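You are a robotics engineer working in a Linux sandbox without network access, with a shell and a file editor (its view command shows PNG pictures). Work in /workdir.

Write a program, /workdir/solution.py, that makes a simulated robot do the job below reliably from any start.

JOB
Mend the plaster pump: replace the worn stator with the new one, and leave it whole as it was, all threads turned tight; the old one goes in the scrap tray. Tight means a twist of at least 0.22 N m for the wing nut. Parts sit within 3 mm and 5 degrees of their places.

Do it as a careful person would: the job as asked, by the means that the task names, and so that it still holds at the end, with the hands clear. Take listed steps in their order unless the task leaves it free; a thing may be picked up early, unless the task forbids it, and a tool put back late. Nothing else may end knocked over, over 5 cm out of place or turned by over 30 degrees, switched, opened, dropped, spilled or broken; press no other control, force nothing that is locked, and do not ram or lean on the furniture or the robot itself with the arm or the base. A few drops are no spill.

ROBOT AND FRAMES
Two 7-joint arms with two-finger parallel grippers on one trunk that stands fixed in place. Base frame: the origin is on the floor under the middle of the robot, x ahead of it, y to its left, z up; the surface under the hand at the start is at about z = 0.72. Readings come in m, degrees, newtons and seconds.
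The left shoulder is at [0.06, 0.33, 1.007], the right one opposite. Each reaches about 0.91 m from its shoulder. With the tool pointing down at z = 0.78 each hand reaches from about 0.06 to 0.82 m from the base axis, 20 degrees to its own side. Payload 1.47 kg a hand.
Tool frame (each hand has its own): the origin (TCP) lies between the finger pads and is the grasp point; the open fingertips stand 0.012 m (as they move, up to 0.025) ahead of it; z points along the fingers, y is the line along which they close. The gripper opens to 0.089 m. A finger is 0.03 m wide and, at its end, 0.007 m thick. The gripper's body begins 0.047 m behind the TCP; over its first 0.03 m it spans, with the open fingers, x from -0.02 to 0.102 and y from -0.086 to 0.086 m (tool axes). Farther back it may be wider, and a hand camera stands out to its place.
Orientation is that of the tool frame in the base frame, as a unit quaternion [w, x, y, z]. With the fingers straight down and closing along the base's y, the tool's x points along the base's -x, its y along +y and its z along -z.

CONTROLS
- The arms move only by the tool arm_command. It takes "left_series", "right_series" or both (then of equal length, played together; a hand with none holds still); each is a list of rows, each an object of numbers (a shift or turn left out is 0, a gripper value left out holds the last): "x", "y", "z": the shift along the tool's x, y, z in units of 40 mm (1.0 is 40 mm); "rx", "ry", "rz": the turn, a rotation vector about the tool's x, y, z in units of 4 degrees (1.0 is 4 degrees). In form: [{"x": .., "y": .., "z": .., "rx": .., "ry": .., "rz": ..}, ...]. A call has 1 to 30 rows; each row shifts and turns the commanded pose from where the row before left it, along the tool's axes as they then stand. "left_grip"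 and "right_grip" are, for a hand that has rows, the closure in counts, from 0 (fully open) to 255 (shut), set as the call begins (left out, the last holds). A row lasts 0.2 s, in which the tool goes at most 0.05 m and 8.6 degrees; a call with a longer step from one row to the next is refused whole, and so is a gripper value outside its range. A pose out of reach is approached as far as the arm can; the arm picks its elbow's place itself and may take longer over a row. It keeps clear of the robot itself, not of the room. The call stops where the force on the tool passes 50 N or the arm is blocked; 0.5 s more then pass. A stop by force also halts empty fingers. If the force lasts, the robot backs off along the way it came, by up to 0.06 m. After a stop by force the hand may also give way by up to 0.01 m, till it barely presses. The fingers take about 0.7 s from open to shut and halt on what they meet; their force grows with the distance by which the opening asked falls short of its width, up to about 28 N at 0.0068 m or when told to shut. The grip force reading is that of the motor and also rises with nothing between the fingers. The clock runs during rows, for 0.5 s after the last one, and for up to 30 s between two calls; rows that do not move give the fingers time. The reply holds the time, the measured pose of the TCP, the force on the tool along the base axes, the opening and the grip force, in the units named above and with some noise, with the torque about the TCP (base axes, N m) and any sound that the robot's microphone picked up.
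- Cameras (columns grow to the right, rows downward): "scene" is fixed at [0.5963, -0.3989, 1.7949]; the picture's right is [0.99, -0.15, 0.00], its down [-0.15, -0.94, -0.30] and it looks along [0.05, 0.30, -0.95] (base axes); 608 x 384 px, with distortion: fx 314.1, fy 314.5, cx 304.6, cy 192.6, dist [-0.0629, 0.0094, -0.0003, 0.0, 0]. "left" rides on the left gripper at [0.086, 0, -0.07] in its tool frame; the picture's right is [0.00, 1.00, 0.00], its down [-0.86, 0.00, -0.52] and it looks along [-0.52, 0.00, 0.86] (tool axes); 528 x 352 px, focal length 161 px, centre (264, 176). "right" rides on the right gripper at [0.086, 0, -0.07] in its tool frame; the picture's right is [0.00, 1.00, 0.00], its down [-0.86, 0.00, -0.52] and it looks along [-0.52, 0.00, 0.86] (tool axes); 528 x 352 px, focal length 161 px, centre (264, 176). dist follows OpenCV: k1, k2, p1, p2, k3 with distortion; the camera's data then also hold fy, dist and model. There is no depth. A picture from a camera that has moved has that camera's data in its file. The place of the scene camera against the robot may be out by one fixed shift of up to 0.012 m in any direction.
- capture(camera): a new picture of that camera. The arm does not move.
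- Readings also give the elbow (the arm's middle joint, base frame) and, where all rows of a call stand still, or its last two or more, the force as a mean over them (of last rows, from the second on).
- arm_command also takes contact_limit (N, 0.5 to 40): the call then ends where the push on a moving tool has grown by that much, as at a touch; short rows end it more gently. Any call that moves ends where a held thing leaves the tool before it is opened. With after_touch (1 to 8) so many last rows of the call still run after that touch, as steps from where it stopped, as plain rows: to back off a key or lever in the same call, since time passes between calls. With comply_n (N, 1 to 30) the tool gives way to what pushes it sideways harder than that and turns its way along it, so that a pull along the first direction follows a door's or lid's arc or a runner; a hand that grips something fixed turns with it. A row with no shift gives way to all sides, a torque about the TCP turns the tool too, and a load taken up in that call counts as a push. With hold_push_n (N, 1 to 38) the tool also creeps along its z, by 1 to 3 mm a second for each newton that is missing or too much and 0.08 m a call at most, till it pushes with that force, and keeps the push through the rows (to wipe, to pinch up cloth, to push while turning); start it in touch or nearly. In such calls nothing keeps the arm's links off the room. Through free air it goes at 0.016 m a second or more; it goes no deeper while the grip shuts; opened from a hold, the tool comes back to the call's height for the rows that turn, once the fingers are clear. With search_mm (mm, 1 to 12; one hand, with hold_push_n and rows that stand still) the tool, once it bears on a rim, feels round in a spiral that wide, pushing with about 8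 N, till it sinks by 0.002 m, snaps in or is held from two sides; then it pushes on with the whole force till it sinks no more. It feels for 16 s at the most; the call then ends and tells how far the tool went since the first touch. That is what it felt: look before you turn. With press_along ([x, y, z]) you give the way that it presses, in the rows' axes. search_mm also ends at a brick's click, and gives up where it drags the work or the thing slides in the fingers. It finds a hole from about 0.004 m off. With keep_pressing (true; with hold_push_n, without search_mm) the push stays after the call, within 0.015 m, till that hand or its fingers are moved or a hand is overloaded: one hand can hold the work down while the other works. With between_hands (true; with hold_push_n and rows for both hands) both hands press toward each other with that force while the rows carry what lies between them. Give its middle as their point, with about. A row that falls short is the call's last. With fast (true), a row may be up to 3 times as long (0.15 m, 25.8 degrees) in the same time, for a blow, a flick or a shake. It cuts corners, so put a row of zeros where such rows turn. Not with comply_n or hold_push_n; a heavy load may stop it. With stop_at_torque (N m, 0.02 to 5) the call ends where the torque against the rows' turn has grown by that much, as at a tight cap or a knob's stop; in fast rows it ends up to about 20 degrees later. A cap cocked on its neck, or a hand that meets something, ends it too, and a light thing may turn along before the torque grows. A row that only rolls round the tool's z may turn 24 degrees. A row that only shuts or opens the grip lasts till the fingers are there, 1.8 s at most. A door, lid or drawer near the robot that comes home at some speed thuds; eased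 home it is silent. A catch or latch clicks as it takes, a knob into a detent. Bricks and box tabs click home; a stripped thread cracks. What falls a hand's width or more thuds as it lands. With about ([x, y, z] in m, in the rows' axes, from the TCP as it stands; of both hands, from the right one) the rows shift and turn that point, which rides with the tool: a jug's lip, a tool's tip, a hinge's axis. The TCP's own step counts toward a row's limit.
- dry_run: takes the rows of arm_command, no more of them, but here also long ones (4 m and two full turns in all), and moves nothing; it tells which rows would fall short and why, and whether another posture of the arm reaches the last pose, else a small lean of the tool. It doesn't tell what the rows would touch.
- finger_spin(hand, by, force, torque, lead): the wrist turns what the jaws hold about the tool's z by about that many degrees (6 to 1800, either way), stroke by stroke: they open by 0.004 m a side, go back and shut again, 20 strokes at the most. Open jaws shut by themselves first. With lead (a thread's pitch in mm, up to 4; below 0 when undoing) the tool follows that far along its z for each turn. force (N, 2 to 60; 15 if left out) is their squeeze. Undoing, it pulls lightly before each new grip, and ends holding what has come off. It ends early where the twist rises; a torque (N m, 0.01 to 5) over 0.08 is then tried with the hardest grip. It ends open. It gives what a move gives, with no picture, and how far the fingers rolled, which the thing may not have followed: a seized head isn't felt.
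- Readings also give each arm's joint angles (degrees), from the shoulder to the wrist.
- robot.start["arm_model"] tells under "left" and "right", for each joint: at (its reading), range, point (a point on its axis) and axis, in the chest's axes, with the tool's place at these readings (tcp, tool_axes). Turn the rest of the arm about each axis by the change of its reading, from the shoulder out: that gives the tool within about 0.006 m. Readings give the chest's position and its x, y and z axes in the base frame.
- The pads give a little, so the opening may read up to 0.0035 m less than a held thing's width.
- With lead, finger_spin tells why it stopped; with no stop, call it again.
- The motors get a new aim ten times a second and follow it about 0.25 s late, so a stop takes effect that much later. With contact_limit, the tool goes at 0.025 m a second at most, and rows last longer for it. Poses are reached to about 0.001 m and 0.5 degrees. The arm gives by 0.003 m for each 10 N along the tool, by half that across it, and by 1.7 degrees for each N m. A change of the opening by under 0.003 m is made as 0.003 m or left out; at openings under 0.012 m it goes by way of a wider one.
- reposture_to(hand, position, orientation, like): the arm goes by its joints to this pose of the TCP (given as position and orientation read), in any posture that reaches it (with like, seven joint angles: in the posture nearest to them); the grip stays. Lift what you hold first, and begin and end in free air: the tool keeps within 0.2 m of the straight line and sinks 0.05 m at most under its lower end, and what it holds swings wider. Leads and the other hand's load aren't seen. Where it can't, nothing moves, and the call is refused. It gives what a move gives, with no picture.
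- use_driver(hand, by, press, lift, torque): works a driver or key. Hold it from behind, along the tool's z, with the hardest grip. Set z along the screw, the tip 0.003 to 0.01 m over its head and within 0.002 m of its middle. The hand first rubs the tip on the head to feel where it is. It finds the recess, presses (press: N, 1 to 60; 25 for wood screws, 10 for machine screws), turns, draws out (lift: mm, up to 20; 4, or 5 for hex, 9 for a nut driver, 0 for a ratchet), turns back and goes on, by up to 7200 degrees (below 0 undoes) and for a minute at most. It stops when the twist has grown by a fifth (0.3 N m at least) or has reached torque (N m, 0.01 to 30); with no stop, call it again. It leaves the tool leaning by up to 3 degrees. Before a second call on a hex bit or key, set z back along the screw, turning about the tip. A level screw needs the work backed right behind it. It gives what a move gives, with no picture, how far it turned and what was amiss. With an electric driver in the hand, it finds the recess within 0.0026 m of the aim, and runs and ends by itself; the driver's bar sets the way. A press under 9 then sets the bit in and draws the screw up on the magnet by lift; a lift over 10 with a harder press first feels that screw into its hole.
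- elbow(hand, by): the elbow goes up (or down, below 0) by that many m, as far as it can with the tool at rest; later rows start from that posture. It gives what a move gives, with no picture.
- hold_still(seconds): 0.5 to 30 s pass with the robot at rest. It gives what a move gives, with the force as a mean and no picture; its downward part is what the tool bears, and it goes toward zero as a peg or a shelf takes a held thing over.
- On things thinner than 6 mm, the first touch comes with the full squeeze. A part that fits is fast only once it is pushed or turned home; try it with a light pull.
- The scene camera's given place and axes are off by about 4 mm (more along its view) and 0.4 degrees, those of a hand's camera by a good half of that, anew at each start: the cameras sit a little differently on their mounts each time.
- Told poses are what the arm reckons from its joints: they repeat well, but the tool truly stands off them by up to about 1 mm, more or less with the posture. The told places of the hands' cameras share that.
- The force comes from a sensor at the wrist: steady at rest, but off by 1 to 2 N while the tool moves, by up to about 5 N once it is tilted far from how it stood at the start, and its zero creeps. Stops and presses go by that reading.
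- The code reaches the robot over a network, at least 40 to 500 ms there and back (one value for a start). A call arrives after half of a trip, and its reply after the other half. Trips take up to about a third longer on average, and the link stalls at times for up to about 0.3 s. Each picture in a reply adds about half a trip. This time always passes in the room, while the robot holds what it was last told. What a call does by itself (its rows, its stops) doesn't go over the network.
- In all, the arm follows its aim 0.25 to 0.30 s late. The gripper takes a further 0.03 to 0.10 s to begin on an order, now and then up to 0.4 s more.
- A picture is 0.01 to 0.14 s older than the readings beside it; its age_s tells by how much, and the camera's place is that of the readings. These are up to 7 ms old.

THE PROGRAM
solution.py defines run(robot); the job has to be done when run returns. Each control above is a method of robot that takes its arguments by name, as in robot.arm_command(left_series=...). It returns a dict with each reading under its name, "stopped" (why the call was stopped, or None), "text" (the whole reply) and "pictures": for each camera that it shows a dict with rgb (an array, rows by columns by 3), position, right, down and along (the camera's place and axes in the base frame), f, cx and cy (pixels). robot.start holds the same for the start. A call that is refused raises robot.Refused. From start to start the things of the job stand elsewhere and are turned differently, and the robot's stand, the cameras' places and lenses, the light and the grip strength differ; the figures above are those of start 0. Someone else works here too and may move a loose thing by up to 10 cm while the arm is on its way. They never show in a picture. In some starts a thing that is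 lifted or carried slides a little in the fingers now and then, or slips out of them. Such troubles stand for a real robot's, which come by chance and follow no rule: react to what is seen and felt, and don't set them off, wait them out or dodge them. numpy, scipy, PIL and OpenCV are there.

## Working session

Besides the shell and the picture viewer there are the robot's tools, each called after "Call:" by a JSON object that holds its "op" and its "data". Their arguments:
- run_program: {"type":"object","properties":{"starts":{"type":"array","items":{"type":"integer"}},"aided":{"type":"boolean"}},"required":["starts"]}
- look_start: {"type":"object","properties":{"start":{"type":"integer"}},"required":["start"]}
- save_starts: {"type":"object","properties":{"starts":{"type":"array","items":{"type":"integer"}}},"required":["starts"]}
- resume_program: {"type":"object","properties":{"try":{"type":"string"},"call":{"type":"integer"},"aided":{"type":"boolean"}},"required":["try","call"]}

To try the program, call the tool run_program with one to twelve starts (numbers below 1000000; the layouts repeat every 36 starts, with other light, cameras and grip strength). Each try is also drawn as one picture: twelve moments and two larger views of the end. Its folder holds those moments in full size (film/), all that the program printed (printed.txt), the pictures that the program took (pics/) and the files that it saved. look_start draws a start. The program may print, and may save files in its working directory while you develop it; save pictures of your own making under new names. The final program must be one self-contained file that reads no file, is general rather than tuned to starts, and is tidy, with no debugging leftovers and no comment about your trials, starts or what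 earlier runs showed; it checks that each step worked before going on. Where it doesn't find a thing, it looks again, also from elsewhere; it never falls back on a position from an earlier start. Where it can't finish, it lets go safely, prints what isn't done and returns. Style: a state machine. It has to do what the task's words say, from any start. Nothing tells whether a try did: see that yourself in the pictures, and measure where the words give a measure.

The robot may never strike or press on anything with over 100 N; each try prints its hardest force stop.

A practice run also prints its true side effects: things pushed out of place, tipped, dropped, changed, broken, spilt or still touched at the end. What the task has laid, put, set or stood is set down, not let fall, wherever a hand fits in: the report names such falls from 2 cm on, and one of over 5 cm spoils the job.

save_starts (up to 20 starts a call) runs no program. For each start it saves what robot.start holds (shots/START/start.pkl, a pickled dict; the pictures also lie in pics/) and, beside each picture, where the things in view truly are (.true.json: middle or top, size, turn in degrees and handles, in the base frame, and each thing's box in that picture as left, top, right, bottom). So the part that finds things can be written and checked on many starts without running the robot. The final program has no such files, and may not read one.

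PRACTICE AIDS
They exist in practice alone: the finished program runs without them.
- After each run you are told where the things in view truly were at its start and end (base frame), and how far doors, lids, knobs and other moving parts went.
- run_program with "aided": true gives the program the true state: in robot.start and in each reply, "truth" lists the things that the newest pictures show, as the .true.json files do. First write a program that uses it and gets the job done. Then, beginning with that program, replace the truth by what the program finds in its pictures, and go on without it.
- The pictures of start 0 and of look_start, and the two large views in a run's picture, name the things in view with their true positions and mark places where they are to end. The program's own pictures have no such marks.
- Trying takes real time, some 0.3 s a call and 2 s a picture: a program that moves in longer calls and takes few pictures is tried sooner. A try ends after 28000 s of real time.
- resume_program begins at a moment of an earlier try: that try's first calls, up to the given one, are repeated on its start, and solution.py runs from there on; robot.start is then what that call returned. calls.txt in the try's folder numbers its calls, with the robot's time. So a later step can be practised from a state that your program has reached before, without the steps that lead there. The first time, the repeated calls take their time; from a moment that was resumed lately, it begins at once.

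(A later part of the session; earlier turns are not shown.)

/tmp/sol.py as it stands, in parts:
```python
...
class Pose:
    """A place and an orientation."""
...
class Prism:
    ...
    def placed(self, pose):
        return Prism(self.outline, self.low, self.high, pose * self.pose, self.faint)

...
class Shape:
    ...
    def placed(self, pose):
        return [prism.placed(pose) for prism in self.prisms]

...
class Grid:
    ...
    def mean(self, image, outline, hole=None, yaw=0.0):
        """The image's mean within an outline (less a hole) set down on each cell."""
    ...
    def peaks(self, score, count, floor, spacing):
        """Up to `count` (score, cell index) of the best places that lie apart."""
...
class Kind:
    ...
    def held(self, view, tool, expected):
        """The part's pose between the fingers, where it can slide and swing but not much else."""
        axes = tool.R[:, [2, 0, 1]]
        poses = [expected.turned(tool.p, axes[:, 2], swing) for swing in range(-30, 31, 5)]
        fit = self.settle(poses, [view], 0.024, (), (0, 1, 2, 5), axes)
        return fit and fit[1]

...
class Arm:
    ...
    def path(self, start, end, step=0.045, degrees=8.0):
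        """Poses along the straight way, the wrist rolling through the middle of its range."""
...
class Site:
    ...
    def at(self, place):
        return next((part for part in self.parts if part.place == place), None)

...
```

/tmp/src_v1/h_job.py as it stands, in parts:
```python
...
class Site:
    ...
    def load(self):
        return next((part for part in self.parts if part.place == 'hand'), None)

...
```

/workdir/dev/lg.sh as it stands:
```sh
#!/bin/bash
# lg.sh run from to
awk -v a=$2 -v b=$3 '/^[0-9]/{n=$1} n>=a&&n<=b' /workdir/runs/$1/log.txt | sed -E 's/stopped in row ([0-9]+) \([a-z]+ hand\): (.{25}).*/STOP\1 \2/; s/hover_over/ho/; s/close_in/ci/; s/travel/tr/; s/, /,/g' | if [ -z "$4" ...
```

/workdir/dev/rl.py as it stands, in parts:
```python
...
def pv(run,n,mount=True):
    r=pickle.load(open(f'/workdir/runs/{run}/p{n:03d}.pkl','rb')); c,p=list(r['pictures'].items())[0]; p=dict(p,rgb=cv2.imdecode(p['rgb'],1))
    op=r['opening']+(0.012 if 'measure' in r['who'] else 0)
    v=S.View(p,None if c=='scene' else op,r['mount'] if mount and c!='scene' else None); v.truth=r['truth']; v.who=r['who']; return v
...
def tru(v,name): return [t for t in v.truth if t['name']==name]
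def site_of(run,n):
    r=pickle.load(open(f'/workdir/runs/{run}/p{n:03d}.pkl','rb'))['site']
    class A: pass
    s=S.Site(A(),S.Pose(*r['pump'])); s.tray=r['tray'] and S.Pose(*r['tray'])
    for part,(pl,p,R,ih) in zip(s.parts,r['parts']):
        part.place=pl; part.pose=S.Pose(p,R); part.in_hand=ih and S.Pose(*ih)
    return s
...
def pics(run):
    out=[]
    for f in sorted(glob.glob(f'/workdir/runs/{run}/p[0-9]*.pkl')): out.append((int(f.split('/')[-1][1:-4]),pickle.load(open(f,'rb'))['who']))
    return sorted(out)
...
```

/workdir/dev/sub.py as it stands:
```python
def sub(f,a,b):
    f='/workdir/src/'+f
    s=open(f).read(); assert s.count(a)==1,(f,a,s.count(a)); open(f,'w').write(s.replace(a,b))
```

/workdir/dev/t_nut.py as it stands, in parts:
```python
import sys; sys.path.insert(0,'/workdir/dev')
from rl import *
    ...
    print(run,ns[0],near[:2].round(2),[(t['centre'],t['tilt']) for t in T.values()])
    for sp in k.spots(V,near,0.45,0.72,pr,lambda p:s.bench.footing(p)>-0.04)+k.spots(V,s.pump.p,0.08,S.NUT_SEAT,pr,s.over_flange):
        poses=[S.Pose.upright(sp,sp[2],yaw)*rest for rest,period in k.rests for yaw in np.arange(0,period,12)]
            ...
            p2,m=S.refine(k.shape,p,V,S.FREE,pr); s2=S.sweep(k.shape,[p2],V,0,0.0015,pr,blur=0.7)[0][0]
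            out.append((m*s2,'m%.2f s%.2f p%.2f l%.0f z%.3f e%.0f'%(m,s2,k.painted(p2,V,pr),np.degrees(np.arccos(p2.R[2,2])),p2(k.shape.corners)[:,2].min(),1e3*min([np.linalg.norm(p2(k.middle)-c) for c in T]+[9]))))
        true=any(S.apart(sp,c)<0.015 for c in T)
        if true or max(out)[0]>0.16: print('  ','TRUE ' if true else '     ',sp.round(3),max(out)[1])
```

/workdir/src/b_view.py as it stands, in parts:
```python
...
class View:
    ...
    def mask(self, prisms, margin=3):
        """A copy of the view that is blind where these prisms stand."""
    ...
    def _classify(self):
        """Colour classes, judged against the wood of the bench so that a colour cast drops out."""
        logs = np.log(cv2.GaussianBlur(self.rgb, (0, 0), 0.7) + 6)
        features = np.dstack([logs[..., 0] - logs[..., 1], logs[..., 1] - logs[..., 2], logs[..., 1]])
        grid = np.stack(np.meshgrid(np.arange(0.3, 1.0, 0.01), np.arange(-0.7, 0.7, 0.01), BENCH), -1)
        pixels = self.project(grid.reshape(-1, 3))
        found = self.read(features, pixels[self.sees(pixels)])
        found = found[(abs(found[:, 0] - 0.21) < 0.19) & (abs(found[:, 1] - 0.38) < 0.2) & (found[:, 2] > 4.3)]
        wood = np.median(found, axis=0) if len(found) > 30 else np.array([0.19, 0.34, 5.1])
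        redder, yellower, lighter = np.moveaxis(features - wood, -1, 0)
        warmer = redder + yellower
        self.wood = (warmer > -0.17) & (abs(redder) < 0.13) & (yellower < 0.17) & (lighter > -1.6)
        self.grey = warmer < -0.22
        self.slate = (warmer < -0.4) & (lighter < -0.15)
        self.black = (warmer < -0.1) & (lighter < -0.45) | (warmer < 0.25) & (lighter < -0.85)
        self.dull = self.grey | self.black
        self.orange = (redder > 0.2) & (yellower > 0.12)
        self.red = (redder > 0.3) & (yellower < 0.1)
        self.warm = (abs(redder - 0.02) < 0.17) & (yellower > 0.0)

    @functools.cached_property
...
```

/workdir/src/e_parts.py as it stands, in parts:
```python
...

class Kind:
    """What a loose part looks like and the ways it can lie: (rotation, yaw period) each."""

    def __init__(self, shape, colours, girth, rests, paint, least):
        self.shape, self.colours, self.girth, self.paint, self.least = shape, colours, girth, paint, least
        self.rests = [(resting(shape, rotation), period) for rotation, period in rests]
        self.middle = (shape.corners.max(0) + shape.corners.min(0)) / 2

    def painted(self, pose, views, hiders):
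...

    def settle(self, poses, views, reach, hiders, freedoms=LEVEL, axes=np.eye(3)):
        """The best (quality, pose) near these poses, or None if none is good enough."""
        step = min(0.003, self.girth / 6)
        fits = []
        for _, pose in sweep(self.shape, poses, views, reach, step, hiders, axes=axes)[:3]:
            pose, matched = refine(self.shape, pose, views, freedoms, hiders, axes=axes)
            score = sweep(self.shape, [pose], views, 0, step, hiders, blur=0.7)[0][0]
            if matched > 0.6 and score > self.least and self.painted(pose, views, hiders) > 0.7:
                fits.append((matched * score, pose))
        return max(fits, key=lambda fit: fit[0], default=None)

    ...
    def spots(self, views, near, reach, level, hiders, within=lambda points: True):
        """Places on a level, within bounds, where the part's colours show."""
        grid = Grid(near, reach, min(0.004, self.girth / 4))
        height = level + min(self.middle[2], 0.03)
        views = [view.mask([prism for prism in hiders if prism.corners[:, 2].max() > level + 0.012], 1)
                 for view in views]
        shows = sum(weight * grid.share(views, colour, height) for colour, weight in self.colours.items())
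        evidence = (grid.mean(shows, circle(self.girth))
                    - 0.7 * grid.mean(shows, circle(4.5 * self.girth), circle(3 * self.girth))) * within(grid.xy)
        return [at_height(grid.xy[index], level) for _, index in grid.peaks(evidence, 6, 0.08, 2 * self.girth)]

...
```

View /tmp/a.png

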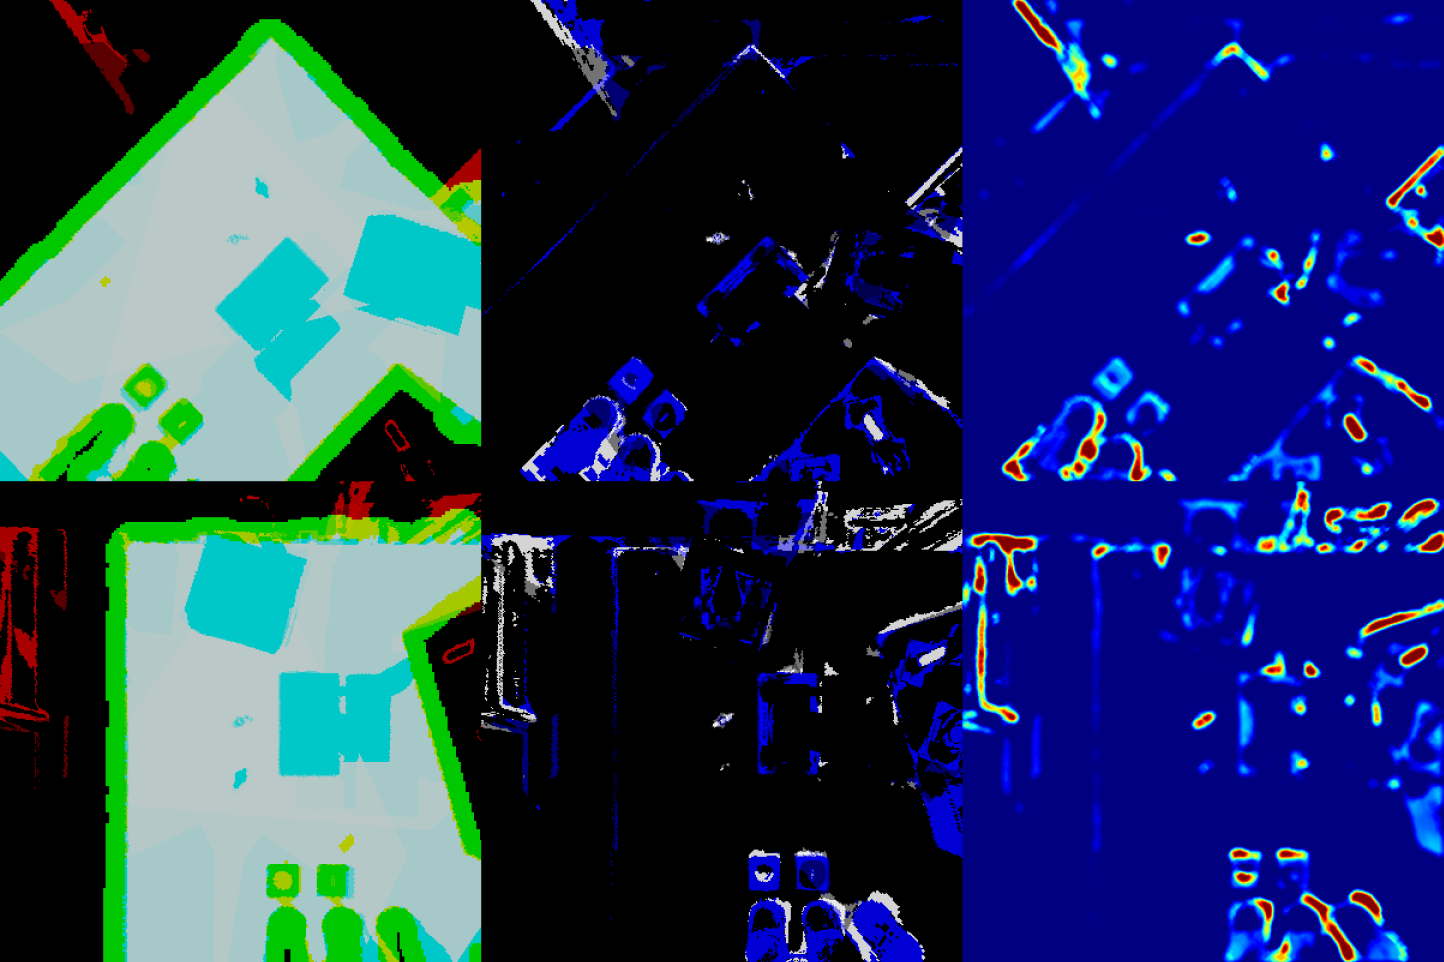

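```bash
cd /workdir && cat > /tmp/e.py <<'EOF'
import sys; sys.path.insert(0,'/workdir/dev')
from sub import sub
sub('b_view.py',"""        self.warm = (abs(redder - 0.02) < 0.17) & (yellower > 0.0)
""","""        self.warm = (abs(redder - 0.02) < 0.17) & (yellower > 0.0) & ((lighter < -0.2) | (yellower > 0.1))
""")
sub('e_parts.py','''    def settle(self''','''    def shows(self, view):
        return sum(weight * getattr(view, colour) for colour, weight in self.colours.items())

    def stands_out(self, pose, views, hiders):
        """By how much its colours show more within its outline than round about."""
        prisms, contrasts = self.shape.placed(pose), []
        for view in views:
            view = view.mask(towering(hiders, pose), 1)
            clear = [view.mask(prisms, margin).usable > 0 for margin in (0, 2, 8)]
            inside, around = (view.usable > 0) & ~clear[0], clear[1] & ~clear[2]
            if inside.sum() > 20 and around.sum() > 40:
                shows = self.shows(view)
                contrasts.append(shows[inside].mean() - 2 * shows[around].mean())
        return sum(contrasts) / (len(contrasts) + 0.5)

    def settle(self''')
sub('e_parts.py','''class Kind:''','''def towering(prisms, pose):
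    return [prism for prism in prisms if prism.corners[:, 2].max() > pose.p[2] + 0.012]


class Kind:''')
sub('e_parts.py',"grid.peaks(evidence, 6,","grid.peaks(evidence, 10,")
EOF
python3 /tmp/e.py; sed -i "s/k.painted(p2,V,pr)/k.stands_out(p2,V,pr)/; s/if true or max(out)\[0\]>0.16/if true or k.stands_out(p2,V,pr)>0.15/; s/for sp in k.spots/for ii,sp in enumerate(k.spots/; s/pr,s.over_flange):/pr,s.over_flange)):/; s/sp.round(3),max/ii,sp.round(3),max/" dev/t_nut.py; time python3 dev/t_nut.py 018
```

```text
018_start1 142 [ 0.7 -0.2] [([0.606, -0.336, 0.731], 0), ([0.712, -0.371, 0.731], 0)]
         0 [0.612 0.211 0.72 ] m0.78 s0.26 p0.45 l6 z0.718 e557
         1 [ 1.05  -0.318  0.72 ] m0.59 s0.31 p0.55 l116 z0.725 e334
         4 [ 1.032 -0.316  0.72 ] m0.61 s0.25 p0.52 l5 z0.719 e337
   TRUE  6 [ 0.607 -0.325  0.72 ] m0.89 s0.30 p0.63 l2 z0.720 e1
         7 [ 0.911 -0.462  0.72 ] m0.65 s0.27 p0.20 l5 z0.723 e220
         9 [ 1.082 -0.527  0.72 ] m0.62 s0.20 p-0.06 l19 z0.714 e415
018_start5 217 [ 0.56 -0.2 ] [([0.555, -0.207, 0.731], 0), ([0.465, -0.159, 0.731], 0)]
         1 [ 0.985 -0.557  0.72 ] m0.58 s0.24 p0.23 l15 z0.717 e528
         3 [0.861 0.215 0.72 ] m0.56 s0.19 p-0.04 l12 z0.715 e529
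         4 [ 0.661 -0.051  0.72 ] m0.71 s0.40 p0.42 l122 z0.715 e190
         5 [0.485 0.156 0.72 ] m0.51 s0.15 p0.20 l106 z0.713 e335
         6 [0.472 0.17  0.72 ] m0.47 s0.15 p0.36 l9 z0.717 e325
018_start5 226 [ 0.7  -0.49] [([0.555, -0.207, 0.731], 0), ([0.465, -0.159, 0.731], 0)]
         0 [ 0.953 -0.536  0.72 ] m0.62 s0.15 p0.25 l16 z0.714 e507
   TRUE  2 [ 0.56  -0.214  0.72 ] m0.87 s0.34 p0.65 l9 z0.714 e10
         3 [ 1.01  -0.259  0.72 ] m0.40 s0.22 p-0.03 l21 z0.713 e471
018_start5 237 [ 0.71 -0.45] [([0.555, -0.207, 0.731], 0), ([0.465, -0.159, 0.731], 0)]
   TRUE  0 [ 0.556 -0.208  0.72 ] m0.87 s0.34 p0.69 l5 z0.717 e4
         1 [ 0.686 -0.08   0.72 ] m0.61 s0.31 p0.36 l127 z0.726 e175
         3 [ 1.031 -0.251  0.72 ] m0.49 s0.20 p0.29 l120 z0.723 e487
018_start5 246 [ 0.55 -0.2 ] [([0.555, -0.207, 0.731], 0), ([0.465, -0.159, 0.731], 0)]
         2 [ 0.66  -0.052  0.72 ] m0.55 s0.34 p0.28 l127 z0.733 e177
         3 [ 0.989 -0.563  0.72 ] m0.43 s0.19 p0.20 l113 z0.720 e566
         4 [ 0.964 -0.318  0.72 ] m0.60 s0.33 p0.32 l121 z0.718 e431
         5 [0.476 0.159 0.72 ] m0.53 s0.19 p0.37 l4 z0.717 e323
   TRUE  7 [ 0.554 -0.198  0.72 ] m0.88 s0.29 p0.59 l3 z0.720 e2
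         8 [0.795 0.112 0.72 ] m0.62 s0.24 p0.26 l7 z0.723 e389
018_start8 119 [0.56 0.42] [([0.562, 0.29, 0.731], 0), ([0.663, 0.289, 0.731], 0)]
         0 [0.913 0.615 0.72 ] m0.55 s0.37 p0.37 l138 z0.714 e406
         1 [0.229 0.793 0.72 ] m0.57 s0.16 p0.24 l10 z0.719 e600
         2 [0.906 0.514 0.72 ] m0.59 s0.29 p0.08 l127 z0.721 e313
         3 [0.231 0.775 0.72 ] m0.49 s0.19 p0.21 l11 z0.719 e602
         4 [0.915 0.413 0.72 ] m0.61 s0.33 p0.37 l111 z0.721 e284
         6 [0.22  0.809 0.72 ] m0.44 s0.16 p0.36 l3 z0.718 e611
         7 [0.807 0.449 0.72 ] m0.54 s0.24 p0.38 l124 z0.715 e225
         9 [0.924 0.516 0.72 ] m0.65 s0.24 p0.48 l110 z0.724 e336
018_start8 201 [0.56 0.29] [([0.56, 0.291, 0.731], 0), ([0.663, 0.289, 0.731], 0)]
         0 [0.23  0.721 0.72 ] m0.54 s0.27 p-0.20 l14 z0.719 e544
         1 [0.893 0.595 0.72 ] m0.75 s0.35 p0.61 l97 z0.726 e383
         2 [0.907 0.609 0.72 ] m0.71 s0.31 p0.56 l106 z0.722 e390
         4 [0.907 0.411 0.72 ] m0.56 s0.33 p0.43 l131 z0.724 e270
         5 [0.911 0.512 0.72 ] m0.59 s0.25 p0.42 l116 z0.718 e336
         6 [0.378 0.62  0.72 ] m0.68 s0.22 p0.25 l10 z0.721 e372
         8 [0.464 0.49  0.72 ] m0.69 s0.28 p0.30 l130 z0.719 e220
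         9 [0.162 0.69  0.72 ] m0.45 s0.24 p0.15 l11 z0.718 e554
018_start8 210 [0.56 0.21] [([0.56, 0.291, 0.731], 0), ([0.663, 0.289, 0.731], 0)]
         0 [0.896 0.597 0.72 ] m0.61 s0.27 p0.60 l116 z0.724 e385
         1 [0.37  0.653 0.72 ] m0.61 s0.32 p0.36 l8 z0.720 e412
   TRUE  2 [0.559 0.286 0.72 ] m0.86 s0.34 p0.71 l1 z0.720 e1
         3 [0.383 0.606 0.72 ] m0.58 s0.32 p0.44 l15 z0.718 e359
         4 [0.377 0.624 0.72 ] m0.60 s0.35 p0.53 l20 z0.717 e366
         6 [0.914 0.408 0.72 ] m0.51 s0.25 p0.15 l113 z0.719 e263
         7 [0.894 0.493 0.72 ] m0.78 s0.25 p0.27 l89 z0.722 e309
         8 [0.908 0.507 0.72 ] m0.69 s0.24 p0.22 l102 z0.721 e308
         9 [0.91 0.61 0.72] m0.70 s0.28 p0.47 l114 z0.726 e387
018_start8 219 [0.21 0.64] [([0.56, 0.291, 0.731], 0), ([0.663, 0.289, 0.731], 0)]
         0 [0.545 0.304 0.72 ] m0.72 s0.32 p0.61 l3 z0.718 e10
   TRUE  4 [0.559 0.29  0.72 ] m0.68 s0.33 p0.63 l10 z0.714 e6
         6 [0.345 0.722 0.72 ] m0.52 s0.17 p0.31 l109 z0.714 e494
         8 [0.268 0.4   0.72 ] m0.61 s0.26 p0.39 l16 z0.718 e301
         9 [0.349 0.704 0.72 ] m0.49 s0.16 p0.25 l109 z0.712 e477
018_start8 228 [0.36 0.42] [([0.56, 0.291, 0.731], 0), ([0.663, 0.289, 0.731], 0)]
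   TRUE  0 [0.549 0.299 0.72 ] m0.85 s0.34 p0.57 l2 z0.721 e3
         2 [0.225 0.549 0.72 ] m0.54 s0.13 p0.33 l11 z0.717 e425
         5 [0.225 0.567 0.72 ] m0.53 s0.14 p0.18 l128 z0.713 e440
         9 [0.353 0.699 0.72 ] m0.46 s0.13 p0.29 l6 z0.718 e444
018_start8 237 [0.71 0.41] [([0.56, 0.291, 0.731], 0), ([0.663, 0.289, 0.731], 0)]
   TRUE  0 [0.558 0.296 0.72 ] m0.87 s0.44 p0.84 l1 z0.721 e2
         1 [0.909 0.611 0.72 ] m0.58 s0.21 p0.52 l122 z0.717 e414
         3 [1.155 0.489 0.72 ] m0.40 s0.23 p0.23 l14 z0.723 e529
         4 [0.516 0.48  0.72 ] m0.45 s0.22 p0.30 l2 z0.723 e191
         6 [0.914 0.514 0.72 ] m0.70 s0.30 p0.49 l109 z0.720 e341
         8 [1.076 0.345 0.72 ] m0.59 s0.27 p0.22 l130 z0.710 e419
   TRUE  9 [0.561 0.278 0.72 ] m0.86 s0.44 p0.83 l1 z0.721 e2
018_start8 246 [0.56 0.29] [([0.56, 0.291, 0.731], 0), ([0.663, 0.289, 0.731], 0)]
         0 [0.23  0.721 0.72 ] m0.51 s0.29 p0.16 l6 z0.714 e554
         1 [0.894 0.595 0.72 ] m0.70 s0.32 p0.52 l102 z0.722 e388
         2 [0.909 0.611 0.72 ] m0.72 s0.32 p0.52 l101 z0.722 e388
         5 [0.464 0.489 0.72 ] m0.60 s0.26 p0.17 l128 z0.716 e226
         6 [0.221 0.737 0.72 ] m0.43 s0.28 p0.18 l8 z0.714 e577
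         7 [0.912 0.413 0.72 ] m0.48 s0.32 p0.38 l137 z0.717 e276
         9 [0.381 0.613 0.72 ] m0.68 s0.23 p0.28 l7 z0.725 e363
real	2m51.226s
user	2m50.668s
sys	0m0.652s
```

```bash
cd /workdir && dev/lg.sh 018_start5 343 398 | grep -v -E "align|#|/tr " | cut -c1-150; cat > dev/t_held.py <<'EOF'
import sys; sys.path.insert(0,'/workdir/dev')
from rl import *
for run in [d.split('/')[-1] for a in sys.argv[1:] for d in sorted(glob.glob('/workdir/runs/'+a+'*'))]:
    recs={r[0]:r for r in pickle.load(open(f'/workdir/runs/{run}/recs.pkl','rb'))}; out=[]
    for n,w in pics(run):
        if 'measure' not in w: continue
        v=pv(run,n); s=site_of(run,n); part=s.at('hand'); r=recs[max(k for k in recs if k<n)]; tool=S.Pose(r[3],r[4])
        pose=part.kind.held(v,tool,tool*part.in_hand); t=tru(v,{'flange':'outlet flange'}.get(part.name,part.name))
        if not t: continue
        out.append(part.name[:2]+(str(np.round((pose(part.kind.middle)-t[0]['centre'])*1e3).astype(int)) if pose else 'FAIL%d'%n))
    print(run,*out)
EOF
python3 dev/t_held.py 018
```

```text
343 t814 run_nut_down/let_go/release/jaws r2 [0.698,-0.1805,0.8949] h89.8 l0 F [-0.1,-0.3,0.6] T-0.02 o0.0504   
344 t816 run_nut_down/let_go r4 [0.6987,-0.1805,0.955] h89.8 l0 F [-0.2,-0.3,0.2] T-0.01 o0.0504   
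348 t826 tighten/ci r13 [0.616,-0.0992,0.8939] h-67.2 l0 F [-0.2,-0.3,0.8] T-0.02 o0.0504   
349 t829 tighten/screw/roll r11 [0.6163,-0.0984,0.8933] h112.8 l0 F [-0.3,-0.5,0.7] T-0.01 o0.0504   
350 t838 tighten/screw/roll r28 [0.6164,-0.0988,0.8935] h83.4 l0 F [-1.1,-1.1,1.4] T-0.22 o0.0043  STOP19 the torque grew by the am
351 t839 tighten/screw/roll r4 [0.6164,-0.0988,0.8935] h81.4 l0 F [-0.5,-1.7,0.8] T0.17 o0.0043   
352 t840 tighten r2 [0.6164,-0.0988,0.8935] h81.2 l0 F [0.8,0.4,0.6] T0.23 o0.0043   
353 t842 tighten/screw/roll r4 [0.6164,-0.0988,0.8935] h78.1 l0 F [-0.3,-1.4,0.9] T0.24 o0.0049   
354 t843 tighten r2 [0.6164,-0.0988,0.8935] h78.0 l0 F [0.4,0.7,0.5] T0.26 o0.0043   
355 t844 tighten/screw/roll r4 [0.6164,-0.0988,0.8935] h75.3 l0 F [-0.4,-1.2,0.4] T0.30 o0.0049   
356 t845 tighten r2 [0.6164,-0.0988,0.8935] h75.0 l0 F [-1.2,-1.8,1.5] T0.16 o0.0043   
357 t847 tighten/screw/roll r4 [0.6164,-0.0988,0.8934] h72.5 l0 F [-0.3,-1.7,0.7] T0.35 o0.0049   
358 t848 tighten r2 [0.6164,-0.0988,0.8934] h72.3 l0 F [-0.7,-0.7,1.7] T0.23 o0.0049   
359 t849 tighten/screw/roll r4 [0.6164,-0.0988,0.8934] h69.6 l0 F [1.0,0.2,0.6] T0.45 o0.0049   
360 t850 tighten r2 [0.6164,-0.0988,0.8934] h69.4 l0 F [-0.9,-1.9,1.2] T0.23 o0.0049   
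361 t852 tighten/screw/roll r4 [0.6164,-0.0988,0.8934] h66.7 l0 F [1.0,-0.1,0.5] T0.49 o0.0049   
362 t853 tighten r2 [0.6165,-0.0988,0.8934] h66.6 l0 F [-0.4,-1.2,1.3] T0.32 o0.0049   
!!! nut tightened to 0.34 N m
363 t854 tighten/let_go/release/jaws r2 [0.6162,-0.099,0.8936] h65.8 l0 F [-0.1,-0.5,0.4] T-0.02 o0.0504   
364 t856 tighten/let_go r4 [0.6166,-0.0985,0.9537] h65.9 l0 F [-0.3,-0.4,0.2] T-0.02 o0.0504   
368 t863 tighten/ci r13 [0.699,-0.1809,0.8936] h90.0 l0 F [-0.3,-0.4,0.5] T-0.01 o0.0504   
369 t865 tighten/screw/roll r28 [0.6985,-0.1807,0.8937] h88.7 l0 F [-0.6,-1.4,0.7] T-0.22 o0.0043  STOP6 the torque grew by the am
370 t867 tighten/screw/roll r4 [0.6986,-0.1807,0.8937] h86.8 l0 F [0.2,0.2,0.4] T0.35 o0.0049   
371 t868 tighten r2 [0.6986,-0.1807,0.8937] h86.6 l0 F [-0.3,-1.7,0.6] T0.15 o0.0043   
372 t869 tighten/screw/roll r4 [0.6986,-0.1807,0.8937] h83.8 l0 F [-0.4,-2.0,0.9] T0.39 o0.0049   
373 t870 tighten r2 [0.6986,-0.1807,0.8937] h83.7 l0 F [-0.7,-1.5,1.2] T0.18 o0.0043   
374 t872 tighten/screw/roll r4 [0.6986,-0.1807,0.8937] h80.8 l0 F [0.7,-0.4,0.5] T0.40 o0.0049   
375 t873 tighten r2 [0.6986,-0.1807,0.8937] h80.6 l0 F [0.1,0.3,0.6] T0.31 o0.0049   
376 t874 tighten/screw/roll r4 [0.6986,-0.1807,0.8937] h78.0 l0 F [0.0,0.1,0.6] T0.46 o0.0049   
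377 t876 tighten r2 [0.6986,-0.1806,0.8937] h77.7 l0 F [0.1,-0.9,0.5] T0.31 o0.0049   
378 t877 tighten/screw/roll r4 [0.6986,-0.1807,0.8937] h75.0 l0 F [-1.0,-1.1,1.4] T0.39 o0.0049   
379 t878 tighten r2 [0.6986,-0.1807,0.8937] h74.7 l0 F [1.0,0.5,0.6] T0.39 o0.0049   
!!! nut tightened to 0.40 N m
380 t880 tighten/let_go/release/jaws r2 [0.6986,-0.1809,0.8936] h74.0 l0 F [-0.2,-0.2,0.5] T-0.02 o0.0511   
381 t881 tighten/let_go r3 [0.6978,-0.1806,0.9535] h74.0 l0 F [-0.2,-0.2,0.2] T-0.02 o0.0511   
385 t888 tighten/ci r12 [0.6168,-0.0988,0.8938] h65.3 l0 F [-0.4,-0.4,0.5] T-0.02 o0.0511   
386 t890 tighten/screw/roll r28 [0.6166,-0.0987,0.8935] h66.1 l0 F [0.2,-0.6,0.6] T0.30 o0.0049  STOP2 the torque grew by the am
387 t891 tighten/screw/roll r4 [0.6166,-0.0987,0.8935] h63.6 l0 F [0.0,-0.9,0.9] T0.62 o0.0052   
388 t892 tighten r2 [0.6166,-0.0987,0.8935] h63.3 l0 F [1.3,0.4,0.4] T0.60 o0.0049   
!!! nut tightened to 0.62 N m
389 t894 tighten/let_go/release/jaws r2 [0.6165,-0.0988,0.8934] h62.4 l0 F [-0.1,-0.2,0.5] T-0.01 o0.0508   
390 t895 tighten/let_go r4 [0.6168,-0.0987,0.9537] h62.4 l0 F [-0.1,-0.3,0.3] T-0.03 o0.0508   
394 t902 tighten/ci r13 [0.6995,-0.181,0.8938] h73.7 l0 F [-0.3,-0.4,0.7] T-0.02 o0.0508   
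395 t903 tighten/screw/roll r28 [0.6987,-0.1802,0.8938] h74.3 l0 F [-0.9,-0.9,0.6] T0.14 o0.0043  STOP1 the torque grew by the am
396 t905 tighten/screw/roll r4 [0.6987,-0.1802,0.8938] h72.0 l0 F [0.6,0.4,0.4] T0.54 o0.0049   
397 t906 tighten r2 [0.6988,-0.1802,0.8938] h71.8 l0 F [0.5,0.2,0.4] T0.40 o0.0049   
!!! nut tightened to 0.42 N m
398 t907 tighten/let_go/release/jaws r2 [0.6987,-0.1804,0.8938] h71.0 l0 F [-0.4,-0.5,0.4] T-0.04 o0.0508   
018_start0 fl[ 0 -1  1] fl[0 0 1] wo[1 0 1] ne[ 1 -1  1] ne[ 1 -1  1] fl[ 0 -1  1] fl[ 0 -1  1]
018_start1 fl[1 0 1] fl[0 0 0] wo[1 1 1] ne[0 0 1] ne[1 1 1] ne[1 0 1] fl[0 1 0] fl[1 0 0]
018_start3 fl[ 1 -2  1] fl[ 1 -1  0] wo[ 2 -2  1] ne[ 1 -2  1] ne[ 2 -2  2] fl[ 1 -1  1] fl[ 1 -1  0]
018_start4 fl[ 0 -1  1] fl[0 0 1] wo[1 0 2] ne[0 1 2] ne[ 0 -1  2] fl[0 0 1] fl[0 0 0]
018_start5 fl[0 2 0] fl[-1  2  1] wo[-1  2  1] ne[0 2 1] ne[-1  2  1] fl[-1  1  1] fl[0 2 0] fl[0 2 1] fl[-1  2  0] fl[-1  2  1]
018_start7 fl[0 0 0] fl[0 0 1] wo[0 0 1] ne[ 0 -1  2] ne[ 1 -1  2] fl[0 0 1] fl[ 0 -1  1]
018_start8 fl[-2  0  0] fl[-1  0  0] wo[0 0 1] ne[-1  0  1] ne[-1  0  1] flFAIL175 fl[-1  0  1]
018_start9 fl[ 1 -2  1] fl[ 1 -1  1] wo[2 0 1] ne[ 0 -1  0] ne[ 0 -1  1] fl[0 0 1] fl[ 1 -1  0]
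```

```bash
cd /workdir && cat > /tmp/v.py <<'EOF'
import pickle,glob,numpy as np
for d in sorted(glob.glob('/workdir/runs/018_*')):
    recs=pickle.load(open(d+'/recs.pkl','rb')); out=[]
    for a,b in zip(recs,recs[1:]):
        if 'push_home' in b[2] and 'let_go' not in b[2]:
            if 'push_home' not in a[2]: home=a[3][2]-(0.105 if 'stator' in b[2] else 0.035); out.append('| '+b[2][4:7])
            out.append(b[2].split('/')[-1][0]+'%.1f'%((b[3][2]-home)*1e3))
    print(d[-10:],*out)
EOF
python3 /tmp/v.py; grep -h -c "" runs/018*/log.txt | head -1; grep -h -o "\['.*\]$" runs/018*/log.txt | grep -v -E "wing|outle|stator|first touch|worn|new s" | sort | uniq -c | sort -rn | head
```

```text
018_start0 | sta f1.2 | fla f4.4 w1.0
018_start1 | sta f0.3 | fla f-0.2
018_start3 | sta f0.2 | fla f3.4 w-0.5
018_start4 | sta f1.7 | fla f0.5
018_start5 | sta f0.9 | fla f10.7 w6.7 f6.7 w5.9 f5.9 w6.0 | fla f23.5 w4.5 f4.5 w0.1
018_start7 | sta f0.8 | fla f0.7
018_start8 | sta f0.4 | fla f1.0
018_start9 | sta f1.1 | fla f-0.8
460
      1 ['heard: thud']
```

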